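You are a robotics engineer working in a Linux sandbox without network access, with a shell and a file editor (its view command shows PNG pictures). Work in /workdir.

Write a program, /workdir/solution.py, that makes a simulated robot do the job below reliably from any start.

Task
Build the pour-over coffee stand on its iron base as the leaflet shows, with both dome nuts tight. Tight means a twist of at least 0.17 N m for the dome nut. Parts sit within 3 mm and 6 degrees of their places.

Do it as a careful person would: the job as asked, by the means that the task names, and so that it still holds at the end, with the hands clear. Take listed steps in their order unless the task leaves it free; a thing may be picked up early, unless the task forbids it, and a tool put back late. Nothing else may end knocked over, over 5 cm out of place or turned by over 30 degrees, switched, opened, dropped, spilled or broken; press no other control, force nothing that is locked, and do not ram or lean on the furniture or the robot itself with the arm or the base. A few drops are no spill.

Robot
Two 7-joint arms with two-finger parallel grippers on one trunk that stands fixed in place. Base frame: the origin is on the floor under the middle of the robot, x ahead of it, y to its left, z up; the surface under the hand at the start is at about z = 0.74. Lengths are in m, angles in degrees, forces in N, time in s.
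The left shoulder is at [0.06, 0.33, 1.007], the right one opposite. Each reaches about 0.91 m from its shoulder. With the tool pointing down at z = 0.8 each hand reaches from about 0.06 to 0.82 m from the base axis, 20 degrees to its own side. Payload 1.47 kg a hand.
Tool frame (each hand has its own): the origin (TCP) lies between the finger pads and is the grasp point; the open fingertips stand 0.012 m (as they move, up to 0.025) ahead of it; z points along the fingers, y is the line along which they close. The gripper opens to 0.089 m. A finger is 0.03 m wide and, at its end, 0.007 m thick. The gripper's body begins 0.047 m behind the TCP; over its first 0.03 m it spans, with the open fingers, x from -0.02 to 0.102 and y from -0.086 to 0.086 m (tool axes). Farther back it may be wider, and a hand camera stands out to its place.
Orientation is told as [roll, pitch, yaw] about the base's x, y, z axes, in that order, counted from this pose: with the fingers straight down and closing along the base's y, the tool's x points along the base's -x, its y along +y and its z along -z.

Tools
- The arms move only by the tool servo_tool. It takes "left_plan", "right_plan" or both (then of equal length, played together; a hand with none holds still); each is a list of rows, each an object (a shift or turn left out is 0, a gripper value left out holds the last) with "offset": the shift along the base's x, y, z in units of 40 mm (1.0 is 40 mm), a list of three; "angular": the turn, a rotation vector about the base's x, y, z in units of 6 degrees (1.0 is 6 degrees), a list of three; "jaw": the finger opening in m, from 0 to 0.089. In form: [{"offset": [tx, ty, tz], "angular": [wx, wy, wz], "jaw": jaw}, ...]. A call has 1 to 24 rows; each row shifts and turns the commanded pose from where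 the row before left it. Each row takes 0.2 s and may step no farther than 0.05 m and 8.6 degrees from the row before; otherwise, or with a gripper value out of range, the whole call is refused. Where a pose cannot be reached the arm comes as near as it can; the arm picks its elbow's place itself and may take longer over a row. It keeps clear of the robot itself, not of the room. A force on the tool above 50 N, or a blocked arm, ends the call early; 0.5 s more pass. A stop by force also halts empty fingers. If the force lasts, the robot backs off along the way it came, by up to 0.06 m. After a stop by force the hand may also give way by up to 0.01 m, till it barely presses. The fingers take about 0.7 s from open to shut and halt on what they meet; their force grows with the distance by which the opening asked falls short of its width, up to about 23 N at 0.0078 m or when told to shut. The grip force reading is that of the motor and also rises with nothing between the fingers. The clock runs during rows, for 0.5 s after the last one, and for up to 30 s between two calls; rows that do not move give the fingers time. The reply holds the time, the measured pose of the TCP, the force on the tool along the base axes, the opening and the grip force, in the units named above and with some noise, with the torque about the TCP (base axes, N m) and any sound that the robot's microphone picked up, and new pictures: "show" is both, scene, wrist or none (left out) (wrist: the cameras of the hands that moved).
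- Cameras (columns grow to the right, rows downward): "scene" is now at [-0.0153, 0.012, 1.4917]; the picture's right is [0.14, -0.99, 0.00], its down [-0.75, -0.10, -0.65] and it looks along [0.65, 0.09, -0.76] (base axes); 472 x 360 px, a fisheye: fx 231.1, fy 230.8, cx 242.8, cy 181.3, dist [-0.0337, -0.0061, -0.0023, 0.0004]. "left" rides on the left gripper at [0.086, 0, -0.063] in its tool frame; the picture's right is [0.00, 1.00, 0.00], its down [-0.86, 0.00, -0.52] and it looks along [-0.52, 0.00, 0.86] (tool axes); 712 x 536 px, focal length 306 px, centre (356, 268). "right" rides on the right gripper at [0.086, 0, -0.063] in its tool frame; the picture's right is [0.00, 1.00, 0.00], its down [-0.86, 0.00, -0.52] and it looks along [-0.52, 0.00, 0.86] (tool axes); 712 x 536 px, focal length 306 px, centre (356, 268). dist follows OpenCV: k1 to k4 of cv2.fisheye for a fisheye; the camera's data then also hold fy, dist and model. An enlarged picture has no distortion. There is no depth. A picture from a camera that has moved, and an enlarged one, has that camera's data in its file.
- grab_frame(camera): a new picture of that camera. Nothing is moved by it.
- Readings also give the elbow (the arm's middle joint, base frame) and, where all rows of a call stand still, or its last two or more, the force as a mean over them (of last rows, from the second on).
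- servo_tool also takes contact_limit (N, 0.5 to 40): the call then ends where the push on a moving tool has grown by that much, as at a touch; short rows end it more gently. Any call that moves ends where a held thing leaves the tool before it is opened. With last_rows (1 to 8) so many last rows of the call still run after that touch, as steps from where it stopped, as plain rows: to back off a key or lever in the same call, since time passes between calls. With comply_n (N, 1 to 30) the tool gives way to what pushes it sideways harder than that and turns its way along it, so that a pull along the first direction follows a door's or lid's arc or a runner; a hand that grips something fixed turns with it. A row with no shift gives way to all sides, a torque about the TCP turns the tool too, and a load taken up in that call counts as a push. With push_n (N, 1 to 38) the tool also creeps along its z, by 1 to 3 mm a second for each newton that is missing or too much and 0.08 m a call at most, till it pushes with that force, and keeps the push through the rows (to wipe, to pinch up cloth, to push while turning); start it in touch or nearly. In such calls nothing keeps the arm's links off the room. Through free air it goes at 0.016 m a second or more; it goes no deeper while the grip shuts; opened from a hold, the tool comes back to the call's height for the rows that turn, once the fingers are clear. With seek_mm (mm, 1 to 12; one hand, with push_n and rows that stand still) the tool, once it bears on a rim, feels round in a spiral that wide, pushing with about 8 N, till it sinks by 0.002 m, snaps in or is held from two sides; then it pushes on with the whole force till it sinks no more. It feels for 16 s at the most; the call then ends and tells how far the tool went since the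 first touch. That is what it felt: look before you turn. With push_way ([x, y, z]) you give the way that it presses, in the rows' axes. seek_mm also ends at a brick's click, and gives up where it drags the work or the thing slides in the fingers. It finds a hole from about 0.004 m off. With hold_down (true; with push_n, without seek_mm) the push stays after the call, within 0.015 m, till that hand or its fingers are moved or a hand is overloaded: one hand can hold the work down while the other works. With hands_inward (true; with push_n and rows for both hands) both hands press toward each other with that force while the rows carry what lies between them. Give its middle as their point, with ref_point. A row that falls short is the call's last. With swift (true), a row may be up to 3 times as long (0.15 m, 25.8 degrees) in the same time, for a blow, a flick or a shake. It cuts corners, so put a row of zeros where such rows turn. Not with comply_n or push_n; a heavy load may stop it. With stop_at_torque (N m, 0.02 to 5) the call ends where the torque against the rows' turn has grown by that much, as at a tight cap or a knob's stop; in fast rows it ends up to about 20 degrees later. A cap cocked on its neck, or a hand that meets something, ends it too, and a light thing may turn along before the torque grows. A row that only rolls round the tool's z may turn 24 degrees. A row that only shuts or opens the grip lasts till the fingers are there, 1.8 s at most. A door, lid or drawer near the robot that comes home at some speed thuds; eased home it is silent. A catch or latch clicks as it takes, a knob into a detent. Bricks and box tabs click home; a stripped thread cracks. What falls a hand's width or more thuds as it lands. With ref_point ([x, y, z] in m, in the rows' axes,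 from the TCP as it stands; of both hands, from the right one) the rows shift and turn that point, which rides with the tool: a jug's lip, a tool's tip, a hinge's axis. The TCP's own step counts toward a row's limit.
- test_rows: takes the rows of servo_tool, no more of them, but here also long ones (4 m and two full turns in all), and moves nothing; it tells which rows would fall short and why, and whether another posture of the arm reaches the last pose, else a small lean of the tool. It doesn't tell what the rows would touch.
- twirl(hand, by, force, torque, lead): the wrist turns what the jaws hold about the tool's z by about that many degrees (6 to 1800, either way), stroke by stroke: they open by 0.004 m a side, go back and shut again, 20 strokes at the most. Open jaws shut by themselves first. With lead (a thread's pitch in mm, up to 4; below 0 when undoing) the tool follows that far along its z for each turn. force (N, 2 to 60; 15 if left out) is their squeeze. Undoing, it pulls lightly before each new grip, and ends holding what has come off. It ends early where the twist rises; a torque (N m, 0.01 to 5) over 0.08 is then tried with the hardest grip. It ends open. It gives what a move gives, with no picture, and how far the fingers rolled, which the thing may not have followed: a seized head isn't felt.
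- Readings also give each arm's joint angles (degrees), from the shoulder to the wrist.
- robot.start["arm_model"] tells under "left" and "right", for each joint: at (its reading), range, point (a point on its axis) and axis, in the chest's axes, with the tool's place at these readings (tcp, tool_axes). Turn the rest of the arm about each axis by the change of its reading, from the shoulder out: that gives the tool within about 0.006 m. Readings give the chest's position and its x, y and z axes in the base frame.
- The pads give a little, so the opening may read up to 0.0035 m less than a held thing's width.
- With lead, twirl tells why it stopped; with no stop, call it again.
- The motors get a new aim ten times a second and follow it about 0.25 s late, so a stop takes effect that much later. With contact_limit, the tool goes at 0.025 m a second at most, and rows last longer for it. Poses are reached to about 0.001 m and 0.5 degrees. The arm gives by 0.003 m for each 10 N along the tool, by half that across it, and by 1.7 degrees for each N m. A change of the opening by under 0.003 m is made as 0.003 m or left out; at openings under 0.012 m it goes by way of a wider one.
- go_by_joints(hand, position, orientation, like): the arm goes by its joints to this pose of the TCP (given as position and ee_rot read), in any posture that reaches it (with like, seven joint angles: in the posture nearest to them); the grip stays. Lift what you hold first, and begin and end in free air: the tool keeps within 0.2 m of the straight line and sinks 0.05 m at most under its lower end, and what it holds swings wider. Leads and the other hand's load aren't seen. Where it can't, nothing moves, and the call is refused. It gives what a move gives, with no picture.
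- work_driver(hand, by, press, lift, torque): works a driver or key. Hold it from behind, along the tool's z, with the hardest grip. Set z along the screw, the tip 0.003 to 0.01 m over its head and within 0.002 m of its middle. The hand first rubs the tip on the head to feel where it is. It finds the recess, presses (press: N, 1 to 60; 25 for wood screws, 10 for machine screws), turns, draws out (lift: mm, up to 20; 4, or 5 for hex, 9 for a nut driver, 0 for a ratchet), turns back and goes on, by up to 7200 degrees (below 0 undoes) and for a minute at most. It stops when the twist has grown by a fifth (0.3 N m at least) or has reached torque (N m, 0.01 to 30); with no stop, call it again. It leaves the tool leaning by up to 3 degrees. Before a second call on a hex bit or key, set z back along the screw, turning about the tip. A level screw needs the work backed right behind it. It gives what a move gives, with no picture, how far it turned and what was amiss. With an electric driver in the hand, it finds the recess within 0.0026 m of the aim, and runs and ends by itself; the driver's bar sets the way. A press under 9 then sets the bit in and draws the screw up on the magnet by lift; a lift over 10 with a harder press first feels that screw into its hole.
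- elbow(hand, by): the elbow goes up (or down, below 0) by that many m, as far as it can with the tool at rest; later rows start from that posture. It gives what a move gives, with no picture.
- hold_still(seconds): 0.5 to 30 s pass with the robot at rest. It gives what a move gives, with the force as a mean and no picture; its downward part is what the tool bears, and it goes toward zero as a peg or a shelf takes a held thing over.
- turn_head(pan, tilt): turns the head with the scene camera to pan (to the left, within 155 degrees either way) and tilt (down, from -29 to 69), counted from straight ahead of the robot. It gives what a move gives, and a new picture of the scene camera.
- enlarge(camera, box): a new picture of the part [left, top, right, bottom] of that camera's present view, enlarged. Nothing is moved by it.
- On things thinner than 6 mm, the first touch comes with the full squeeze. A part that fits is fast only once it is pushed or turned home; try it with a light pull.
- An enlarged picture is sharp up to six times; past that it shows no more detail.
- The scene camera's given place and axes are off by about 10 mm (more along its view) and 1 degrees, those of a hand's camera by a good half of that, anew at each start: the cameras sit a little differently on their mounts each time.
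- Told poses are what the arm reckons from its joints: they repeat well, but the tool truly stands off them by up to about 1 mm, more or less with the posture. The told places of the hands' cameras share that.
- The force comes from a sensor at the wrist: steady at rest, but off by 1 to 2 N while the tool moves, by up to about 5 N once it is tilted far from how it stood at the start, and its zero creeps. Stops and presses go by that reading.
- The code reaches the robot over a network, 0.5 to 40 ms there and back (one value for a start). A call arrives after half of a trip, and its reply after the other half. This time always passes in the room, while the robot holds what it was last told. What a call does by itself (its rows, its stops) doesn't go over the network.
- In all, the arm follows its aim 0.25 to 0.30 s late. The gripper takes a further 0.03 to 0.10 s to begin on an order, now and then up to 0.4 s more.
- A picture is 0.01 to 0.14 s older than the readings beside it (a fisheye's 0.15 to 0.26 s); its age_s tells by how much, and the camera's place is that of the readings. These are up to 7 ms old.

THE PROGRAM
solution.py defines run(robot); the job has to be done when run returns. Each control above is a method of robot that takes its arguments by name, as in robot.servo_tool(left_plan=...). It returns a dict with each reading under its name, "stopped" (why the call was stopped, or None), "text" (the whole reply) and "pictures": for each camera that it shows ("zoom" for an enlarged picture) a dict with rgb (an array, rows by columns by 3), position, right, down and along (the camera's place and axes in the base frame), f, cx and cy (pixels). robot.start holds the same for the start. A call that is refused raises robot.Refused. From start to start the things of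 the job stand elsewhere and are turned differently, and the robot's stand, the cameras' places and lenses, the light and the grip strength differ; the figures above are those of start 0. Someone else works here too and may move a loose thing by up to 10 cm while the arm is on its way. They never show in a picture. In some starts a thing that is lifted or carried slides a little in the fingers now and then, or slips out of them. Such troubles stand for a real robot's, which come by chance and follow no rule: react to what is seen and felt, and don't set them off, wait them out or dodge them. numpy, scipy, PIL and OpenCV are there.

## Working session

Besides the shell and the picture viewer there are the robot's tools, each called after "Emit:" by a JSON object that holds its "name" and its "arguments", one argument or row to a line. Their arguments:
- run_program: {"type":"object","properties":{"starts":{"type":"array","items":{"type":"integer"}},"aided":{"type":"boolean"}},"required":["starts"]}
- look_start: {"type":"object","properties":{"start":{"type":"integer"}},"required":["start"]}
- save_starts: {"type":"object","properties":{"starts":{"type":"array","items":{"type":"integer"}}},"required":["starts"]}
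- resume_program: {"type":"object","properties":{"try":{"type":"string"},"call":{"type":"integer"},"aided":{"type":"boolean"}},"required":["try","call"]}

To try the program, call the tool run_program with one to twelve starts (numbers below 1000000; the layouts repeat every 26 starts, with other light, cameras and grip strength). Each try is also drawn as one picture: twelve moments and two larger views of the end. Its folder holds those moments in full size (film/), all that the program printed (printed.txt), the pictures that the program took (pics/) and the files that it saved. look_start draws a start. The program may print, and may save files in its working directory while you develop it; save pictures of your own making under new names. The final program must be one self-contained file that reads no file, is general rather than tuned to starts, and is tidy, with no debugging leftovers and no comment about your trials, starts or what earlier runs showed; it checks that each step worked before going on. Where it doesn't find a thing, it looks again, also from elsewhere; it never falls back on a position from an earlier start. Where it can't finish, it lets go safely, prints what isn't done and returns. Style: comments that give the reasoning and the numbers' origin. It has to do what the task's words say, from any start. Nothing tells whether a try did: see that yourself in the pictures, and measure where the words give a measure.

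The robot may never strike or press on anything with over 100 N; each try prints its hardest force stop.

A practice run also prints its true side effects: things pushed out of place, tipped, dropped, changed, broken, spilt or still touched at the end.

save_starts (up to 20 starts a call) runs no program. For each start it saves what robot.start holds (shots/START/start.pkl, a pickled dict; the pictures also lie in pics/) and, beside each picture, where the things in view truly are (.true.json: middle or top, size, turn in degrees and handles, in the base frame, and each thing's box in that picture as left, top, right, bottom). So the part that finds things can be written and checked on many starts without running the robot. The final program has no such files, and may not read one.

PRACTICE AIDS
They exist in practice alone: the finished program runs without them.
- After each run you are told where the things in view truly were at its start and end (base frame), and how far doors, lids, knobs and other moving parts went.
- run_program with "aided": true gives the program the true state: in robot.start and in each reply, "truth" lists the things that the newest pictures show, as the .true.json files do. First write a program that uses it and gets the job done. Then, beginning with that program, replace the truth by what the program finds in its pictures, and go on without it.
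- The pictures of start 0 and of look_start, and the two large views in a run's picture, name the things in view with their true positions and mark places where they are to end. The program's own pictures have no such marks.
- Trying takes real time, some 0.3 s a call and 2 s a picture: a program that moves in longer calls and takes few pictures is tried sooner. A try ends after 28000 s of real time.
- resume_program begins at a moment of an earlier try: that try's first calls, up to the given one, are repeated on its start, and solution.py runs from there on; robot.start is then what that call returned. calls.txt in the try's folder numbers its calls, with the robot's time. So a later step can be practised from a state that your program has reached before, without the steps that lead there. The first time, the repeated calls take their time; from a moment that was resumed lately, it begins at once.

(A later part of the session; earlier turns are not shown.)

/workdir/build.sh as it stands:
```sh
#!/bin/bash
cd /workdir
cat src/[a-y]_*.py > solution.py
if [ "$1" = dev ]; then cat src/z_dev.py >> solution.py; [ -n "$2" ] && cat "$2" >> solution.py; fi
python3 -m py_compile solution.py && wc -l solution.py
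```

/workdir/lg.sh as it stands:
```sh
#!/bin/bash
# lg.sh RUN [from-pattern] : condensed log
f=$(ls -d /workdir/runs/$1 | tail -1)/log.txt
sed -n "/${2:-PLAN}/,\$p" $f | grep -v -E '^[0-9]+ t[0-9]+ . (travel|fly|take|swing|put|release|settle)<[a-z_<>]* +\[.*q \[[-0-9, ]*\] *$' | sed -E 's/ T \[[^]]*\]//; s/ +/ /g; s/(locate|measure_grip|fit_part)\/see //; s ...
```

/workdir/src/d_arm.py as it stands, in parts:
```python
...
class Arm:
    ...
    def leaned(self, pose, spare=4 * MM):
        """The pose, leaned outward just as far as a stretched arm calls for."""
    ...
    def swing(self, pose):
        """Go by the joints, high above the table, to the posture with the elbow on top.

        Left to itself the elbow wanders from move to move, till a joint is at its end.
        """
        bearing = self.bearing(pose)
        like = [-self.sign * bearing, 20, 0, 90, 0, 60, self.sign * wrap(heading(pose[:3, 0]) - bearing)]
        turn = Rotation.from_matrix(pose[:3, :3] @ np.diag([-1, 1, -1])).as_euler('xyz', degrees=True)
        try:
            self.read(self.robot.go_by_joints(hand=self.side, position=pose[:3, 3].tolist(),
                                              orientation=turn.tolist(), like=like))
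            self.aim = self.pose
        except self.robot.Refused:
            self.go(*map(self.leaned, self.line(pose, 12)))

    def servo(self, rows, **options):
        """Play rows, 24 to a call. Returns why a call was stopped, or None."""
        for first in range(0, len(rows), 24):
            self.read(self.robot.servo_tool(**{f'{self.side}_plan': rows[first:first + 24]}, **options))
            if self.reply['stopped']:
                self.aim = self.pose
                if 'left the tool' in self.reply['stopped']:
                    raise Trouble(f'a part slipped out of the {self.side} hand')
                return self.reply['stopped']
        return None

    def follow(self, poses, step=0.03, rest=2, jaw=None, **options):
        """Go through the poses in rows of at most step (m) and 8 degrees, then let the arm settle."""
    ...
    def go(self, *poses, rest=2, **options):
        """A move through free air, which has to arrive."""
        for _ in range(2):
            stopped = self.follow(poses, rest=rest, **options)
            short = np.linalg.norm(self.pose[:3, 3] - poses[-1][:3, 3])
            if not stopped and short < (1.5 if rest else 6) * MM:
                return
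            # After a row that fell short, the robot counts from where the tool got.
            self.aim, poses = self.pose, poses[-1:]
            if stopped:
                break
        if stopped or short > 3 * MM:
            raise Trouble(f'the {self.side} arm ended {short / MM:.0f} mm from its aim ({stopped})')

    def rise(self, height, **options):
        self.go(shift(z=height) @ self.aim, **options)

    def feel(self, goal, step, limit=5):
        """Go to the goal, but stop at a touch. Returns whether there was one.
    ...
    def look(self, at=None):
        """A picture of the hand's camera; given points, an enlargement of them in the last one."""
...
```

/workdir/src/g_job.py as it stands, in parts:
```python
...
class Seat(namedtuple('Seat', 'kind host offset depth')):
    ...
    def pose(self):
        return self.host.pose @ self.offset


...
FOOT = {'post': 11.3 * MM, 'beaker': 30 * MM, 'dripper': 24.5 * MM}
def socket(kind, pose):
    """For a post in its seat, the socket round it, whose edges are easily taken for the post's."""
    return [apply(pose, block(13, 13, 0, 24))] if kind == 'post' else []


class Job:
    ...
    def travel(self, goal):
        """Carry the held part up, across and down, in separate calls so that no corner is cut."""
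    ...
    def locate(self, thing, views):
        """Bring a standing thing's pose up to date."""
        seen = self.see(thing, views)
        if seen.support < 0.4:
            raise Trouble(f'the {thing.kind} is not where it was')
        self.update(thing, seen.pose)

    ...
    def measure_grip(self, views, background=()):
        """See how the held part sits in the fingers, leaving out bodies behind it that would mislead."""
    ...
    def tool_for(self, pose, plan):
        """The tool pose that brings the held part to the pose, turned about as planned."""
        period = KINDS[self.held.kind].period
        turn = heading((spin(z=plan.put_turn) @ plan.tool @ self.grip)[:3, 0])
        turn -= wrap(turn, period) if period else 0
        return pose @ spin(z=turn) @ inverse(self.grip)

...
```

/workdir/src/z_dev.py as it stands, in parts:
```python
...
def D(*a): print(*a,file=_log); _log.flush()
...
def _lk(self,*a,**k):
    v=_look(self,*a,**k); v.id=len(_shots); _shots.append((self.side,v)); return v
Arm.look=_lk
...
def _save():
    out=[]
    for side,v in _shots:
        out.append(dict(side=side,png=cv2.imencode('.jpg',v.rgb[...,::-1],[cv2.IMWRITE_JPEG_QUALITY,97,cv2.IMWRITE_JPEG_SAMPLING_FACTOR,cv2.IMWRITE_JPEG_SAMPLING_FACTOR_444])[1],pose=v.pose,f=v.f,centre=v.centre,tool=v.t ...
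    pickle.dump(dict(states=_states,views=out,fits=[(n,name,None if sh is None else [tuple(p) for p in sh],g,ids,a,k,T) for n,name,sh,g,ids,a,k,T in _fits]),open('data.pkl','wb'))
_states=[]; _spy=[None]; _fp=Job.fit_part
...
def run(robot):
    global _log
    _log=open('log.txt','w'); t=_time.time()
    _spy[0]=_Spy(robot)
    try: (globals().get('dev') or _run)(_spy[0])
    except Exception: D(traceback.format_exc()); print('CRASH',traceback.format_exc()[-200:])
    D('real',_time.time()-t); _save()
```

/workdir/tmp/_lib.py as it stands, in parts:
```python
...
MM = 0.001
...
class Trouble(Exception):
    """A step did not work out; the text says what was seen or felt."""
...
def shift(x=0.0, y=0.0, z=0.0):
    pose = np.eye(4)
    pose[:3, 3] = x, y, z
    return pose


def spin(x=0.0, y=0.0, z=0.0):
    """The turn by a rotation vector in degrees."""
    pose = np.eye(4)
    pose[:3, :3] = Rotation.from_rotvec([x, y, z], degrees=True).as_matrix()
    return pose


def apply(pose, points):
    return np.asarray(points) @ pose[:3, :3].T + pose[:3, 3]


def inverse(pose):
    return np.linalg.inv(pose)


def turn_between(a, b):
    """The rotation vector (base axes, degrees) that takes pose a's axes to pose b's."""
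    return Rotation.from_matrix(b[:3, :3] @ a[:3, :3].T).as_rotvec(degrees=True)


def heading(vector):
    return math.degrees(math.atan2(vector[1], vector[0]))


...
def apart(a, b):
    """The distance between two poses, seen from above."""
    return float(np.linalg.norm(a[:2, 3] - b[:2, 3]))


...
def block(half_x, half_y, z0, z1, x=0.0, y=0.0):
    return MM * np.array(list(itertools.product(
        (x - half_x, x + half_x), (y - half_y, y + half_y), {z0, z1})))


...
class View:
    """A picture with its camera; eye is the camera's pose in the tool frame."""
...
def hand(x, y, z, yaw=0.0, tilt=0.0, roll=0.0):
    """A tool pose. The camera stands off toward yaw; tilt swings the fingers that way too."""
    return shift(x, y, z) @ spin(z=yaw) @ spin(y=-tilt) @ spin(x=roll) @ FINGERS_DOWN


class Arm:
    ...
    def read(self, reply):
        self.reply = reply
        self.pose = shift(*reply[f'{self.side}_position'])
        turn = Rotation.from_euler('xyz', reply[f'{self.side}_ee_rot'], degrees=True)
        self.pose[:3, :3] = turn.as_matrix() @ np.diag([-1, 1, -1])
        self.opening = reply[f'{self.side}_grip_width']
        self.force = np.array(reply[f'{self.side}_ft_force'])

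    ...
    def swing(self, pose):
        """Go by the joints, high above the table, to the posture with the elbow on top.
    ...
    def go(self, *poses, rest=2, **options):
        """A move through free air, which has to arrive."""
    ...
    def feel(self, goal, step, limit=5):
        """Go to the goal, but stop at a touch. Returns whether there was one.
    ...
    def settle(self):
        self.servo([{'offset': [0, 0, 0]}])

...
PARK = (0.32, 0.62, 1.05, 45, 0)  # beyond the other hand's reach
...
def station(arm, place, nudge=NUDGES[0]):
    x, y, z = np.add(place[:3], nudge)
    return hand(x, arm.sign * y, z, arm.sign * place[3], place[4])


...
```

```bash
cd /workdir && for s in 0 3; do echo == $s; grep -h "edge_in\|  left\|  dip\|GRIP" runs/014_start$s/log.txt | sed -E 's/ q \[[^]]*\]//; s/\{.contact_limit.: [0-9.]*\}//; s/stopped in row ([0-9]+) \([a-z]+ hand\): TOUCH/touch\1/; s/ +/ /g' | cut -c1-150 | head -$((s==0?26:36)); done
```

```text
== 0
 GRIP [ 0.9 1.2 -0.5] [-0. -0.1 0. ]
64 t93 L edge_in<put [683.5, 131.7, 886.3] F [0.1, -1.0, 0.0] T [0.12, 0.0, 0.1] jaw 16.1/23 
65 t96 L feel<edge_in [683.4, 132.3, 873.9] F [-0.4, -0.2, 0.5] T [0.01, -0.09, 0.06] jaw 16.1/23 STOP touch15 
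 dip -1.3
66 t98 L edge_in<put [686.0, 136.1, 873.9] F [-1.2, -0.2, 0.1] T [-0.07, 0.02, 0.03] jaw 16.1/22 
67 t100 L edge_in<put [671.5, 120.1, 874.9] F [-0.6, -1.7, -0.3] T [-0.09, 0.01, 0.07] jaw 16.1/23 
68 t102 L feel<edge_in [671.4, 119.7, 871.0] F [-0.5, -1.1, -0.2] T [-0.05, -0.04, 0.08] jaw 16.1/23 
69 t102 L edge_in<put [670.1, 118.4, 871.4] F [1.5, 1.5, 0.5] T [0.12, -0.21, 0.03] jaw 16.1/22 
 left True True 0.92 [ 0.94 -1.01]
 GRIP [-1.4 0.5 0.7] [0.1 0.4 0.1]
97 t140 L edge_in<put [687.1, -18.2, 890.5] F [0.0, -0.2, 0.0] T [0.03, -0.02, 0.04] jaw 16.1/23 
98 t144 L feel<edge_in [687.6, -17.7, 874.8] F [-0.1, -0.2, 1.3] T [0.02, 0.01, 0.05] jaw 16.1/23 STOP touch16 
 dip -2.3
99 t145 L edge_in<put [689.7, -15.1, 874.6] F [-2.4, -1.2, -0.9] T [-0.05, 0.19, 0.03] jaw 16.1/23 
100 t147 L edge_in<put [675.4, -29.9, 877.8] F [0.5, -0.4, 3.1] T [0.04, -0.13, 0.05] jaw 16.1/23 
101 t149 L feel<edge_in [675.3, -30.4, 877.7] F [-0.4, -0.5, 1.1] T [0.06, -0.08, 0.08] jaw 16.1/22 STOP touch4 
 left True True 23.7 [3.64 1.87]
 GRIP [0.8 0.1 0.1] [ 0.1 -1.3 0.1]
109 t157 L edge_in<put [686.4, -17.0, 890.0] F [-0.3, -0.9, -0.1] T [0.1, -0.06, 0.09] jaw 16.1/23 
110 t161 L feel<edge_in [686.3, -17.3, 874.7] F [-0.2, -0.6, 0.7] T [0.05, -0.03, 0.07] jaw 16.1/22 STOP touch16 
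 dip -2.3
111 t162 L edge_in<put [689.2, -14.4, 874.7] F [-2.3, -1.0, -0.7] T [-0.11, 0.19, 0.02] jaw 16.1/23 
112 t164 L edge_in<put [674.1, -30.2, 876.2] F [-0.8, -3.4, 0.2] T [-0.28, 0.03, 0.05] jaw 16.1/23 
113 t166 L feel<edge_in [673.8, -30.4, 872.8] F [-0.1, -3.4, 0.8] T [-0.3, -0.03, 0.07] jaw 16.1/23 
114 t166 L edge_in<put [672.7, -31.3, 872.3] F [2.0, -0.2, 0.1] T [-0.07, -0.25, 0.03] jaw 16.1/23 
 left True True -0.15 [ 1.14 -0.16]
== 3
 GRIP [-1.6 0.6 1.2] [-0.1 0.2 -0.1]
64 t94 L edge_in<put [681.0, -62.4, 889.5] F [0.8, 0.8, -0.4] T [-0.1, 0.1, -0.06] jaw 16.0/27 
65 t97 L feel<edge_in [680.8, -62.2, 874.7] F [0.9, 0.7, 0.8] T [-0.09, 0.11, -0.04] jaw 16.0/28 STOP touch16 
 dip -2.7
66 t99 L edge_in<put [683.4, -59.2, 874.4] F [-1.9, -0.1, 0.0] T [-0.14, 0.33, -0.05] jaw 16.0/28 
67 t101 L edge_in<put [669.3, -74.8, 877.3] F [0.7, 0.0, 3.0] T [-0.07, 0.11, -0.03] jaw 16.0/28 
68 t103 L feel<edge_in [669.1, -75.1, 877.2] F [0.1, 1.9, 7.2] T [0.01, 0.17, -0.07] jaw 16.0/28 
69 t103 L edge_in<put [668.4, -75.2, 877.2] F [2.0, 2.5, 6.6] T [0.03, -0.12, -0.09] jaw 16.0/28 
 left True True 23.22 [3.37 0.98]
 GRIP [1.2 0.2 0.3] [-0. -2. -0.]
77 t111 L edge_in<put [679.5, -60.5, 890.6] F [0.5, 0.5, 0.1] T [-0.04, 0.09, -0.04] jaw 16.0/28 
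78 t115 L feel<edge_in [679.2, -60.2, 875.2] F [0.5, 0.9, 0.7] T [-0.12, 0.06, -0.05] jaw 16.0/28 STOP touch16 
 dip -2.1
79 t116 L edge_in<put [681.9, -57.6, 875.1] F [-1.7, -0.9, -0.5] T [-0.17, 0.29, -0.04] jaw 16.0/28 
80 t119 L edge_in<put [667.7, -71.9, 877.9] F [1.6, 0.5, 2.8] T [-0.01, -0.01, -0.04] jaw 16.0/28 
81 t120 L feel<edge_in [667.7, -72.1, 877.9] F [0.6, 0.0, 1.0] T [-0.07, 0.07, -0.04] jaw 16.0/28 STOP touch4 
 left True True 24.17 [3.62 3.87]
 GRIP [0.6 0.1 0.4] [-0. -1.1 -0. ]
88 t127 L edge_in<put [679.2, -60.3, 889.7] F [0.0, 0.6, 0.0] T [-0.05, 0.01, -0.02] jaw 16.0/28 
89 t130 L feel<edge_in [679.4, -60.0, 875.2] F [0.6, 0.5, 0.6] T [-0.06, 0.08, -0.03] jaw 16.0/29 STOP touch16 
 dip -1.6
90 t132 L edge_in<put [681.1, -57.5, 875.3] F [-1.2, -1.8, -0.1] T [-0.23, 0.3, -0.03] jaw 16.0/28 
91 t134 L edge_in<put [666.5, -73.6, 876.7] F [-0.9, -3.2, -0.1] T [-0.4, 0.25, -0.03] jaw 16.0/28 
92 t136 L feel<edge_in [666.2, -73.7, 873.8] F [-0.6, -2.8, 0.9] T [-0.4, 0.15, -0.03] jaw 16.0/28 
93 t136 L edge_in<put [664.9, -74.6, 872.4] F [2.0, -0.7, 0.3] T [-0.17, -0.17, -0.04] jaw 16.0/28 
 left True True 0.8 [1.1 0.69]
 GRIP [-1. 0.4 0. ] [0.1 0.2 0. ]
121 t174 L edge_in<put [681.1, 91.5, 888.2] F [0.2, 1.2, -0.3] T [-0.14, 0.02, -0.03] jaw 16.0/28 
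122 t178 L feel<edge_in [681.8, 92.2, 869.7] F [0.9, 0.6, -0.1] T [0.01, 0.04, -0.01] jaw 16.0/28 STOP touch18 
 dip -5.9
123 t180 L edge_in<put [683.2, 93.0, 869.1] F [-2.0, -0.6, -0.8] T [-0.08, 0.32, -0.03] jaw 16.0/28 
124 t182 L edge_in<put [669.7, 77.9, 871.6] F [0.9, -2.4, -0.3] T [-0.36, 0.05, -0.05] jaw 16.0/28 
125 t183 L feel<edge_in [669.4, 77.8, 868.2] F [0.9, -1.7, 0.2] T [-0.32, 0.02, -0.06] jaw 16.0/28 
126 t184 L edge_in<put [668.9, 77.5, 868.1] F [3.1, -1.2, -0.9] T [-0.2, -0.12, -0.04] jaw 16.0/28 
 left True True 5.16 [2.14 0.97]
 GRIP [ 0.4 0.5 -0.2] [-0. -0.3 -0. ]
```

```bash
cd /workdir && python3 - <<'E'
def sub(f,a,b):
    s=open(f).read(); assert s.count(a)==1,(f,a,s.count(a)); open(f,'w').write(s.replace(a,b))
sub('src/z_dev.py','''_shots.append((self.side,v)); return v''','''_shots.append(dict(side=self.side,png=cv2.imencode('.jpg',v.rgb[...,::-1],[cv2.IMWRITE_JPEG_QUALITY,97,cv2.IMWRITE_JPEG_SAMPLING_FACTOR,cv2.IMWRITE_JPEG_SAMPLING_FACTOR_444])[1],pose=v.pose,f=v.f,centre=v.centre,tool=v.tool,opening=v.opening)); return v
_mount=View.mount
def _mt(self,eye):
    _mount(self,eye)
    if hasattr(self,'id'): _shots[self.id]['pose']=self.pose
View.mount=_mt''')
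s=open('src/z_dev.py').read()
a=s.index("    out=[]\n    for side,v in _shots"); b=s.index("    pickle.dump(dict(states")
s=s[:a]+"    out=_shots\n"+s[b:]
s=s.replace("D('real',_time.time()-t)","import resource; D('real',round(_time.time()-t),'cpu',round(_time.process_time()),'MB',resource.getrusage(0).ru_maxrss//1024)")
open('src/z_dev.py','w').write(s)
E
rm -rf runs/014_start*/pics runs/014_start*/.link runs/012_start*/pics
./lg.sh 014_start7 "PLAN filter" | cut -c1-200 | sed -n 8,22p; grep -n "put\|travel" runs/014_start7/log.txt | tail -9 | cut -c1-200; cat tmp/exp1.py
```

```text
 fit#86 put/measure_grip filter v[71] sup 0.94 n 216 moved [-0.5 0. -1. ] (658.2 -1.0 939.4) yaw 78.2 lean 0.4
 GRIP [ 0.2 -0.4 0.7] [ 0.3 -0.2 0. ]
 fit#87 dripper v[71] sup 0.78 n 335 moved [ 0.2 -0.3 0.1] (662.8 22.4 859.5) yaw 78.1 lean 0.0
271 t451 R feel<put  [614.9, 33.5, 984.9] F [0.4, 0.0, -0.2] jaw 3.9/20 q [34, 27, 4, 82, -21, 57, -30] 
272 t457 R feel<put  [614.7, 34.0, 956.2] F [0.5, -0.2, 1.0] jaw 3.9/20 q [34, 28, 3, 85, -22, 53, -28] STOP touch23 
 left True True 0.53 [0.31 1.47]
273 t458 R set_jaw<release [615.1, 33.3, 956.2] F [0.6, 0.1, 0.1] jaw 18.0/0 q [34, 28, 3, 85, -22, 53, -28] 
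278 t468 R set_jaw<inspect [573.3, 22.4, 1020.6] F [0.3, 0.4, 0.2] jaw 88.8/0 q [30, 31, 6, 65, -3, 83, -133] 
 fit#88 base v[72] sup 0.99 n 144 moved [-0.4 0. -0.1] (663.4 22.5 737.4) yaw 93.8 lean 0.0
 fit#89 fit_part/sits filter v[72, 73] sup 0.93 n 611 moved [-0.7 1.9 1.3] (662.7 24.4 876.7) yaw 78.1 lean 0.1
 SITS filter 0.93 611 (1.7 1.0 1.3) yaw 0.0 lean 0.1
 fit#90 build/sits base v[74] sup 0.99 n 143 moved [-0. 0. -0.1] (663.4 22.5 737.3) yaw 93.8 lean 0.4
 SITS base 0.99 143 (0.0 0.0 -0.1) yaw 0.0 lean 0.4
 fit#91 build/sits post v[74] sup 1.00 n 19 moved [-0. 0.1 -0. ] (658.4 98.4 751.4) yaw 3.8 lean 0.2
 SITS post 1.0 19 (-0.0 0.1 -0.0) yaw 0.2 lean 0.2
294:244 t399 R put<fit_part  [620.0, 31.3, 955.4] F [0.5, 0.1, -1.7] T [0.01, 0.1, -0.01] jaw 6.3/22 q [38, 28, -2, 85, -17, 52, -33]  
295:245 t404 R feel<put {'contact_limit': 5} [620.2, 31.0, 928.5] F [0.1, -0.3, 0.5] T [-0.04, 0.05, 0.0] jaw 6.3/22 q [38, 30, -2, 87, -17, 49, -31] STOP stopped in row 21 (right hand): TOUCH 
319:266 t438 R travel<put  [706.2, -170.5, 1039.1] F [0.6, 0.2, -0.4] T [-0.02, 0.09, -0.03] jaw 3.9/19 q [21, 27, -3, 73, -15, 65, -36]  
320:267 t442 R travel<put  [610.8, 9.3, 1039.7] F [0.3, -0.2, -0.4] T [0.04, 0.04, 0.0] jaw 3.9/20 q [33, 22, 4, 80, -19, 64, -34]  
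321:268 t443 R travel<put  [610.3, 9.3, 1020.0] F [0.4, 0.0, -0.6] T [0.0, 0.07, -0.01] jaw 3.9/20 q [33, 22, 4, 83, -19, 60, -33]  
322:  fit#86 put/measure_grip filter v[71] sup 0.94 n 216 moved [-0.5  0.  -1. ] (658.2 -1.0 939.4) yaw 78.2 lean 0.4
325:270 t445 R put<fit_part  [614.9, 33.5, 1020.7] F [0.2, 0.3, -0.3] T [-0.03, 0.04, -0.02] jaw 3.9/20 q [35, 26, 4, 77, -20, 62, -32]  
326:271 t451 R feel<put {'contact_limit': 5} [614.9, 33.5, 984.9] F [0.4, 0.0, -0.2] T [0.01, 0.07, 0.0] jaw 3.9/20 q [34, 27, 4, 82, -21, 57, -30]  
327:272 t457 R feel<put {'contact_limit': 5} [614.7, 34.0, 956.2] F [0.5, -0.2, 1.0] T [0.01, 0.13, -0.02] jaw 3.9/20 q [34, 28, 3, 85, -22, 53, -28] STOP stopped in row 23 (right hand): TOUCH 
class _Done(Exception): pass
def _put(self, seat, plan):
    arm, part = self.arm, self.held
    def goal(height): return arm.leaned(shift(z=height) @ self.tool_for(seat.pose(), plan))
    def togo(): return (arm.pose @ self.grip - seat.pose())[2, 3]
    def foot(): return np.round((inverse(goal(0) @ self.grip) @ arm.pose @ self.grip)[:3, 3] * 1e3, 2)
    behind = shift(*-20 * MM * spin(z=heading(goal(0)[:3, 0]))[:3, 0])
    def measure():
        arm.go(behind @ goal(seat.depth + 15 * MM), step=0.01)
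        views = [arm.look()]
        views.append(arm.look(np.vstack([apply(seat.pose(), block(15, 15, 0, 25)), apply(arm.pose @ self.grip, block(15, 15, 0, 20))])))
        self.measure_grip(views); self.locate(seat.host, views)
        D('RES grip', _fmt(inverse(plan.tool @ self.grip)))
    self.travel(behind @ goal(seat.depth + 15 * MM))
    corner = shift(8 * MM, 8 * MM)
    def out():
        arm.go(shift(z=seat.depth + 8 * MM - togo()) @ arm.aim, step=0.01, rest=0)
    rng = np.random.default_rng(1)
    for k, (ex, ey) in enumerate([(0,0),(0,0),(1,0),(-1,0),(0,1),(0,-1),(1,1),(-1,-1),(1,-1),(-1,1),(0,0),(0,0)]):
        if k % 3 == 0: measure()
        def tilted(angle, inward, height):
            return goal(height) @ self.grip @ shift(ex*MM - inward, ey*MM - inward) @ corner @ spin(-angle, angle) @ inverse(self.grip @ corner)
        arm.go(tilted(10, 2 * MM, seat.depth + 8 * MM), step=0.01, rest=0)
        arm.go(tilted(10, 2 * MM, seat.depth + 2 * MM), step=0.005, rest=0)
        t = arm.feel(tilted(10, 2 * MM, seat.depth - 6 * MM), 1 * MM, 3)
        h = (arm.pose @ self.grip @ corner - seat.pose())[2, 3]
        f0 = arm.force
        arm.follow([tilted(10, 2 * MM, h + 0.8 * MM), tilted(10, -1 * MM, h + 0.8 * MM)], 1.5 * MM, rest=1)
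        f1 = arm.force
        arm.follow([tilted(a, -1 * MM, h + 0.8 * MM) for a in (8, 6, 4, 2, 0)], rest=2)
        f2 = arm.force
        arm.follow([tilted(0, -1 * MM, h - 2 * MM), tilted(0, 0, h - 6 * MM), tilted(0, 0, 6 * MM)], 1.5 * MM, rest=0, contact_limit=6)
        D('RES corner', ex, ey, 'touch', t, round((h - seat.depth) * 1e3, 1), f0, f1, f2, arm.force, 'foot', foot())
        out()
    for k in range(16):
        if k % 8 == 0: measure()
        arm.go(goal(seat.depth + 4 * MM), step=0.005)
        a = foot()
        t = arm.feel(goal(seat.depth - 9 * MM), 1.5 * MM, 3)
        D('RES peck', a, foot(), t)
        out()
    measure()
    raise _Done()
Job.put = _put
```

```bash
cd /workdir && cat > tmp/exp3.py <<'E'
def dev(robot):
    job=Job(robot); rng=np.random.default_rng(0)
    job.arms[0].swing(station(job.arms[0],PARK))
    arm=job.arms[1]
    def err(p): return ' '.join('%5.2f'%v for v in np.r_[(arm.pose-p)[:3,3]*1e3,turn_between(p,arm.pose)])
    for k in range(5):
        P=hand(0.62+0.03*rng.standard_normal(),0.03*rng.standard_normal(),1.06,60*rng.standard_normal(),[0,35,0,20,0][k])
        arm.swing(P); D('RES swing  ',err(P))
        arm.settle(); D('RES settle ',err(P)); arm.aim=P
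        for j in range(5):
            d=rng.standard_normal(2); d*=0.025/np.linalg.norm(d)
            Q=shift(*d,0)@P; arm.go(Q,rest=2); a=err(Q)
            arm.go(P,step=0.01,rest=0 if j%2 else 2); b=err(P)
            G=shift(z=-0.025)@P; arm.feel(G,1.5*MM); c=err(G)
            D('RES',np.round(d*1e3),'|',a,'|',b,'|',c)
E
./build.sh dev tmp/exp3.py
```

```text
1420 solution.py
```

Emit:
{"name": "run_program", "arguments": {
  "starts": [7],
  "aided": true
}}

```text
start 7: the program ran to its end; ended at 16 s after 8 calls; force stops 0; side effects: none; picture: runs/015_start7/film.png
truly, at the start (base frame, m): iron stand base middle [0.663, 0.022, 0.759], turned -86.0 degrees; walnut post middle [0.763, 0.017, 0.814], turned -90.0 degrees; walnut post middle [0.763, -0.043, 0.814], turned -90.0 degrees; glass beaker middle [0.491, 0.196, 0.786], turned -43.0 degrees; brass bridge middle [0.553, 0.031, 0.758], turned -89.0 degrees; teal dripper middle [0.609, -0.163, 0.773], turned -144.0 degrees; mesh filter middle [0.751, -0.197, 0.772], turned -102.0 degrees; dome nut middle [0.449, 0.073, 0.75], turned -108.0 degrees; dome nut middle [0.393, 0.169, 0.75], turned -114.0 degrees; crank grip middle [0.565, -0.288, 0.758], turned -90.0 degrees; bridge rest middle [0.553, 0.031, 0.747], turned -89.0 degrees; crank nut middle [0.645, -0.278, 0.749], turned -90.0 degrees; mill crank middle [0.565, -0.391, 0.751], turned -90.0 degrees; crank spacer middle [0.645, -0.335, 0.744], turned -90.0 degrees; red tape gun middle [0.569, 0.454, 0.769], turned 10.0 degrees; grind setting ring middle [0.645, -0.4, 0.75], turned -90.0 degrees
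truly, at the end (base frame, m): iron stand base middle [0.663, 0.022, 0.759], turned -86.0 degrees; walnut post middle [0.763, 0.017, 0.814], turned -90.0 degrees; walnut post middle [0.763, -0.043, 0.814], turned -90.0 degrees; glass beaker middle [0.491, 0.196, 0.786], turned -43.0 degrees; brass bridge middle [0.553, 0.031, 0.758], turned -89.0 degrees; teal dripper middle [0.609, -0.163, 0.773], turned -144.0 degrees; mesh filter middle [0.751, -0.197, 0.772], turned -102.0 degrees; dome nut middle [0.449, 0.073, 0.75], turned -108.0 degrees; dome nut middle [0.393, 0.169, 0.75], turned -114.0 degrees; bridge rest middle [0.553, 0.031, 0.747], turned -89.0 degrees; brown carton back bottom flap middle [0.436, 0.67, 0.751], turned to 0.0 degrees (shut 90.0, open 0.0); post holder middle [0.763, -0.013, 0.756], turned -90.0 degrees; brown carton back wall middle [0.525, 0.67, 0.751], turned to 178.0 degrees (shut 90.0, open 0.0); leaflet middle [0.921, 0.039, 0.873], turned -89.0 degrees; brown carton right wall middle [0.525, 0.64, 0.744], turned to 2.0 degrees (shut 90.0, open 0.0); brown carton front bottom flap middle [0.436, 0.81, 0.742], turned to 0.0 degrees (shut 90.0, open 0.0)
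truly, parts that move: brown carton back bottom flap turns from 90 (shut) to 0 (open) degrees: 0 at the start, 0 to 0 on the way, 0 at the end; brown carton back wall turns from 90 (shut) to 0 (open) degrees: 178 at the start, 178 to 178 on the way, 178 at the end; brown carton right wall turns from 90 (shut) to 0 (open) degrees: 2 at the start, 2 to 2 on the way, 2 at the end; brown carton front bottom flap turns from 90 (shut) to 0 (open) degrees: 0 at the start, 0 to 0 on the way, 0 at the end
CRASH ^^
  File "solution.py", line 604, in go
    raise Trouble(f'the {self.side} arm ended {short / MM:.0f} mm from its aim ({stopped})')
<run_path>.Trouble: the right arm ended 19 mm from its aim (None)
```

```bash
cd /workdir && grep -h "^RES\|Trace\|Error" runs/015_start7/log.txt
```

```text
RES swing    0.33  0.46 -0.40  0.00  0.00  0.07
RES settle   0.13  0.36 -0.30 -0.08 -0.06  0.07
RES [  5. -25.] | -0.18  0.30  0.10 -0.06  0.08  0.17 | -0.57  0.16 -0.60 -0.14  0.02  0.07 |  0.43  0.56 -0.20 -0.14  0.02  0.07
Traceback (most recent call last):
```

```bash
cd /workdir && sed -i 's/hand(0.62+0.03\*rng.standard_normal(),0.03\*rng.standard_normal(),1.06/hand(0.56+0.02*rng.standard_normal(),-0.03+0.02*rng.standard_normal(),1.0/' tmp/exp3.py && ./build.sh dev tmp/exp3.py
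```

```text
1420 solution.py
```

Emit:
{"name": "run_program", "arguments": {
  "starts": [7],
  "aided": true
}}

```text
start 7: the program ran to its end; ended at 200 s after 90 calls; force stops 0; side effects: none; picture: runs/016_start7/film.png
truly, at the start (base frame, m): iron stand base middle [0.663, 0.022, 0.759], turned -86.0 degrees; walnut post middle [0.763, 0.017, 0.814], turned -90.0 degrees; walnut post middle [0.763, -0.043, 0.814], turned -90.0 degrees; glass beaker middle [0.491, 0.196, 0.786], turned -43.0 degrees; brass bridge middle [0.553, 0.031, 0.758], turned -89.0 degrees; teal dripper middle [0.609, -0.163, 0.773], turned -144.0 degrees; mesh filter middle [0.751, -0.197, 0.772], turned -102.0 degrees; dome nut middle [0.449, 0.073, 0.75], turned -108.0 degrees; dome nut middle [0.393, 0.169, 0.75], turned -114.0 degrees; crank grip middle [0.565, -0.288, 0.758], turned -90.0 degrees; bridge rest middle [0.553, 0.031, 0.747], turned -89.0 degrees; crank nut middle [0.645, -0.278, 0.749], turned -90.0 degrees; mill crank middle [0.565, -0.391, 0.751], turned -90.0 degrees; crank spacer middle [0.645, -0.335, 0.744], turned -90.0 degrees; red tape gun middle [0.569, 0.454, 0.769], turned 10.0 degrees; grind setting ring middle [0.645, -0.4, 0.75], turned -90.0 degrees
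truly, at the end (base frame, m): iron stand base middle [0.663, 0.022, 0.759], turned -86.0 degrees; walnut post middle [0.763, 0.017, 0.814], turned -90.0 degrees; walnut post middle [0.763, -0.043, 0.814], turned -90.0 degrees; glass beaker middle [0.491, 0.196, 0.786], turned -43.0 degrees; brass bridge middle [0.553, 0.031, 0.758], turned -89.0 degrees; teal dripper middle [0.609, -0.163, 0.773], turned -144.0 degrees; mesh filter middle [0.751, -0.197, 0.772], turned -102.0 degrees; dome nut middle [0.449, 0.073, 0.75], turned -108.0 degrees; dome nut middle [0.393, 0.169, 0.75], turned -114.0 degrees; bridge rest middle [0.553, 0.031, 0.747], turned -89.0 degrees; post holder middle [0.763, -0.013, 0.756], turned -90.0 degrees; brown carton back bottom flap middle [0.436, 0.67, 0.751], turned to 0.0 degrees (shut 90.0, open 0.0); brown carton right bottom flap middle [0.44, 0.64, 0.744], turned to -0.0 degrees (shut 90.0, open 0.0); crank grip middle [0.565, -0.288, 0.758], turned -90.0 degrees; brown carton back wall middle [0.525, 0.67, 0.751], turned to 178.0 degrees (shut 90.0, open 0.0); brown carton right wall middle [0.525, 0.64, 0.744], turned to 2.0 degrees (shut 90.0, open 0.0)
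truly, parts that move: brown carton back bottom flap turns from 90 (shut) to 0 (open) degrees: 0 at the start, 0 to 0 on the way, 0 at the end; brown carton back wall turns from 90 (shut) to 0 (open) degrees: 178 at the start, 178 to 178 on the way, 178 at the end; brown carton right wall turns from 90 (shut) to 0 (open) degrees: 2 at the start, 2 to 2 on the way, 2 at the end; brown carton front bottom flap turns from 90 (shut) to 0 (open) degrees: 0 at the start, 0 to 0 on the way, 0 at the end; brown carton right bottom flap turns from 90 (shut) to 0 (open) degrees: -0 at the start, -0 to -0 on the way, -0 at the end
```

```bash
cd /workdir && grep -h "^RES\|Trace\|Error" runs/016_start7/log.txt
```

```text
RES swing    0.29  0.04  0.00 -0.02 -0.14 -0.23
RES settle  -0.11  0.24 -0.20 -0.02 -0.14 -0.03
RES [  5. -25.] | -0.22  0.58 -0.40 -0.02 -0.14 -0.03 | -0.31 -0.06 -0.10 -0.02 -0.14 -0.03 |  0.19  0.14 -0.90 -0.02 -0.14 -0.03
RES [ 7. 24.] | -0.59 -0.45 -0.90 -0.02 -0.14 -0.03 | -0.31 -0.36 -1.40 -0.02 -0.14 -0.03 |  0.19  0.54 -1.30 -0.02 -0.14 -0.03
RES [ 20. -15.] |  0.12 -0.25 -0.60 -0.02 -0.14 -0.03 |  0.29  0.34 -0.90 -0.02 -0.14 -0.03 | -0.31  0.64 -1.50 -0.02 -0.14 -0.03
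RES [-22. -11.] | -0.09  0.29  0.50 -0.02 -0.14 -0.03 |  0.49  0.34  0.30 -0.02 -0.14 -0.03 | -0.01  0.14 -0.70 -0.02 -0.14 -0.03
RES [  0. -25.] | -0.56  0.24 -0.70 -0.06  0.08 -0.03 |  0.39  0.14 -0.50 -0.06  0.08 -0.03 |  0.49  0.24 -1.30 -0.06  0.08 -0.03
RES swing    0.08  0.42  0.30  0.32 -0.03 -0.09
RES settle  -0.02  0.22  0.30  0.32 -0.03  0.01
RES [-22. -13.] | -0.31 -0.22  0.00  0.32 -0.03  0.01 |  0.28 -0.38 -0.20  0.32 -0.03  0.01 | -0.02  0.22 -0.70  0.26  0.03  0.05
RES [ 9. 23.] | -0.11 -0.33 -0.40  0.32 -0.03  0.01 | -0.52 -0.28 -0.40  0.32 -0.03  0.01 |  0.18 -0.58 -1.30  0.26  0.03  0.05
RES [-2. 25.] | -0.18 -0.47 -1.40  0.32 -0.03  0.01 | -0.62 -0.38 -0.90  0.32 -0.03  0.01 |  0.08 -0.08 -1.90  0.26  0.03  0.05
RES [-22.  12.] | -0.32 -0.16 -0.90  0.32 -0.03  0.01 |  0.08 -0.98 -1.50  0.26  0.03 -0.05 |  0.08 -0.48 -2.30  0.26  0.03  0.05
RES [25.  3.] |  0.51 -0.07 -0.10 -0.21 -0.22  0.04 |  0.28  0.32 -0.10 -0.21 -0.22  0.04 |  0.28  0.12 -0.80 -0.21 -0.22  0.04
RES swing   -0.03 -0.07  0.60  0.04 -0.13  0.26
RES settle   0.07 -0.27  0.20  0.04 -0.13  0.16
RES [  5. -24.] | -0.36  0.16 -0.40  0.04 -0.13  0.16 | -0.33 -0.27  0.20 -0.05 -0.09  0.16 | -0.03 -0.07 -0.60 -0.05 -0.09  0.16
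RES [-20. -15.] | -0.04 -0.32 -0.50  0.04 -0.13  0.16 | -0.53  0.13 -0.50  0.04 -0.13  0.16 | -0.53 -0.07 -1.40 -0.05 -0.09  0.16
RES [23.  9.] | -0.07 -0.49 -1.40  0.04 -0.13  0.16 |  0.17 -0.77 -0.70  0.04 -0.13  0.16 |  0.37 -0.57 -2.00 -0.05 -0.09  0.16
RES [ 12. -22.] | -0.37  0.10  0.20  0.04 -0.13  0.16 | -0.13  0.53  0.30 -0.05 -0.09  0.16 | -0.13  0.63 -0.20 -0.05 -0.09  0.16
RES [-4. 25.] | -0.15  0.07 -0.20  0.04 -0.13  0.16 |  0.27  0.33  0.40 -0.05 -0.09 -0.34 |  0.17  0.73 -0.10  0.00 -0.00 -0.24
RES swing    0.03 -0.02 -0.30  0.00 -0.19 -0.00
RES settle  -0.07  0.18 -0.10 -0.10 -0.10  0.03
RES [22. 13.] |  0.01  0.33 -0.50 -0.10 -0.10  0.03 | -0.07 -0.22  0.00 -0.10 -0.10  0.03 | -0.27  0.08 -0.60 -0.10 -0.10  0.03
RES [ 16. -19.] |  0.22 -0.50 -0.30 -0.10 -0.10  0.03 | -0.07 -0.52 -0.60 -0.10 -0.10  0.03 | -0.07  0.48 -0.80 -0.10 -0.10  0.03
RES [15. 20.] |  0.31 -0.68 -1.20 -0.10 -0.10  0.03 | -0.07 -0.12 -0.70 -0.10 -0.10  0.03 |  0.33  0.38 -1.10 -0.10 -0.10  0.03
RES [20. 15.] | -0.46  0.14 -1.40 -0.10 -0.10  0.03 | -0.37 -0.62 -2.00  0.00 -0.09  0.03 | -0.27  0.48 -1.90 -0.10 -0.10  0.03
RES [  7. -24.] | -0.06  0.55 -1.20 -0.10 -0.10  0.03 | -0.17 -0.22 -1.40 -0.10 -0.10  0.03 | -0.17 -0.12 -2.30 -0.10 -0.10  0.03
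RES swing   -0.01 -0.23 -0.30  0.10  0.02 -0.10
RES settle  -0.11 -0.13 -0.40  0.08  0.12  0.00
RES [17. 18.] |  0.47 -0.24  0.20  0.08  0.12  0.00 |  0.49 -0.23 -0.30  0.08  0.12  0.00 |  0.19 -0.23 -0.70  0.08  0.12  0.00
RES [ 13. -22.] | -0.08  0.02 -0.10  0.08  0.12  0.00 |  0.19  0.27 -0.50  0.08  0.12  0.00 |  0.69  0.17 -0.80  0.08  0.12  0.00
RES [-21. -14.] | -0.44 -0.26  0.50  0.08  0.12  0.00 | -0.31 -0.03  0.40  0.08  0.12  0.00 | -0.11  0.27 -0.10  0.08  0.12  0.00
RES [-14.  21.] | -0.36  0.23  0.10  0.08  0.12  0.00 |  0.19 -0.43 -0.30  0.08  0.12  0.00 |  0.19 -0.33 -0.30  0.08  0.12  0.00
RES [-21.  14.] | -0.38  0.35 -0.50  0.08  0.12  0.00 |  0.19  0.47 -0.30  0.08  0.12  0.00 | -0.01  0.47 -0.50  0.08  0.12  0.00
```

```bash
cd /workdir && python3 - <<'E'
def sub(f,a,b):
    s=open(f).read(); assert s.count(a)==1,(f,a,s.count(a)); open(f,'w').write(s.replace(a,b))
sub('src/d_arm.py','''                                              orientation=turn.tolist(), like=like))
            self.aim = self.pose
''','''                                              orientation=turn.tolist(), like=like))
            self.aim = pose if np.linalg.norm((pose - self.pose)[:3, 3]) < 2 * MM else self.pose
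''')
sub('src/d_arm.py','''            if self.reply['stopped']:
                self.aim = self.pose
                if 'left the tool' in self.reply['stopped']:
                    raise Trouble(f'a part slipped out of the {self.side} hand')
                return self.reply['stopped']
        return None
''','''            stopped = self.reply['stopped']
            if stopped or 'out of reach' in self.reply['text']:
                self.aim = self.pose  # the robot now counts from where the tool got
            if stopped and 'left the tool' in stopped:
                raise Trouble(f'a part slipped out of the {self.side} hand')
            if stopped:
                return stopped
        return None
''')
sub('src/d_arm.py','''            if not stopped and short < (1.5 if rest else 6) * MM:
                return
            # After a row that fell short, the robot counts from where the tool got.
            self.aim, poses = self.pose, poses[-1:]
            if stopped:
                break
        if stopped or short > 3 * MM:
            raise Trouble(f'the {self.side} arm ended {short / MM:.0f} mm from its aim ({stopped})')
''','''            if stopped:
                raise Trouble(f'the {self.side} arm was {stopped}')
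            # The arm sags by up to 2.5 mm, and without rows of rest it is still on its way.
            if short < (3 if rest else 6) * MM and apart(self.aim, poses[-1]) < MM:
                return
            self.aim, poses = self.pose, poses[-1:]
        if short > 3 * MM:
            raise Trouble(f'the {self.side} arm ended {short / MM:.0f} mm from its aim')
''')
E
cat > tmp/exp4.py <<'E'
class _Done(Exception): pass
def _edge(self, seated, depth, var, sx, sy):
    arm, reach = self.arm, FOOT['post']
    edge = self.grip @ shift(sx*reach / math.sqrt(2), sy*reach / math.sqrt(2))
    slant = math.degrees(math.asin({'A':5.5,'B':4.2,'C':5.5,'D':5.0}[var] * MM / (2 * reach))) / math.sqrt(2)
    def tool(share, aside, height):
        return (shift(z=height) @ seated @ edge @ shift(sx*aside, sy*aside) @ spin(-sy*share * slant, sx*share * slant) @ inverse(edge))
    def low(): return (arm.pose @ edge - seated @ edge)[2, 3]
    arm.go(tool(1, -2.5 * MM, depth + 8 * MM), step=0.01, rest=0)
    if not arm.feel(tool(1, -2.5 * MM, depth - 10 * MM), 1.2 * MM, 3): return 'notouch'
    dip = low(); info=[round((dip-depth)*1e3,1)]
    if var=='A':
        dip+=0.3*MM
        arm.follow([tool(1, 1.2 * MM, dip)], 1.5 * MM, rest=1)
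        arm.follow([tool(share, (3 - 1.8 * share) * MM, dip) for share in (0.85, 0.7, 0.55, 0.4, 0.2, 0)])
    elif var in 'BC':
        arm.follow([tool(1, 1.5 * MM, dip+0.3*MM)], 1.5 * MM, rest=1)
        arm.feel(tool(1, 1.5 * MM, dip-3*MM), 1.0*MM, 3); dip=low()+0.3*MM; info.append(round((dip-depth)*1e3,1))
        arm.follow([tool(share, (2.5 - 1.0 * share) * MM, dip) for share in (0.85, 0.7, 0.55, 0.4, 0.2, 0)])
    else:
        arm.follow([tool(1, 1.5 * MM, dip+0.3*MM)], 1.5 * MM, rest=1)
        arm.follow([tool(share, (2.5 - 1.0 * share) * MM, dip) for share in (1,0.9,0.8,0.7,0.6,0.5, 0.4, 0.2, 0)],rest=0,push_n=2.5,push_way=[0,0,-1])
        arm.aim=arm.aim.copy(); arm.aim[2,3]=arm.pose[2,3]; dip=low(); info.append(round((dip-depth)*1e3,1))
    info.append(arm.force.tolist())
    if dip>depth-8*MM: arm.feel(tool(0, 1.5 * MM, depth - 10 * MM), 1.5 * MM, 5)
    return ('OK' if low()<depth-6*MM else 'MISS'),info
def _put(self, seat, plan):
    arm, part = self.arm, self.held
    def goal(height): return arm.leaned(shift(z=height) @ self.tool_for(seat.pose(), plan))
    def togo(): return (arm.pose @ self.grip - seat.pose())[2, 3]
    behind = shift(*-25 * MM * spin(z=heading(goal(0)[:3, 0]))[:3, 0])
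    self.travel(behind @ goal(seat.depth + 15 * MM))
    rng = np.random.default_rng(int(arm.pose[1,3]*1e5)%1000)
    for k in range(24):
        views = [arm.look()]
        views.append(arm.look(np.vstack([apply(seat.pose(), block(15, 15, 0, 25)), apply(arm.pose @ self.grip, block(15, 15, 0, 20))])))
        self.measure_grip(views, socket('post',seat.pose())); self.locate(seat.host, views)
        var='ABCD'[k%4]; rel=inverse(plan.tool@self.grip); piv=turn_between(np.eye(4),rel)[1]
        if k%4==0: e=np.r_[rng.uniform(-1,1,2)*MM,rng.uniform(-1,1)]; sx,sy=[(1,1),(-1,-1),(1,-1),(-1,1)][k//4%4]
        arm.go(goal(seat.depth + 15 * MM), step=0.01, rest=0)
        r=_edge(self,goal(0)@self.grip@shift(*e[:2])@spin(z=e[2])@inverse(self.grip),seat.depth,var,sx,sy)
        D('RES',var,sx,sy,np.round(e*[1e3,1e3,1],1),'piv %.1f'%piv,r)
        arm.go(arm.leaned(shift(z=seat.depth + 15 * MM - togo()) @ arm.aim), step=0.01, rest=0)
        arm.go(arm.leaned(behind @ goal(seat.depth + 15 * MM)), step=0.01)
    raise _Done()
Job.put = _put
E
./build.sh dev tmp/exp4.py
```

```text
1453 solution.py
```

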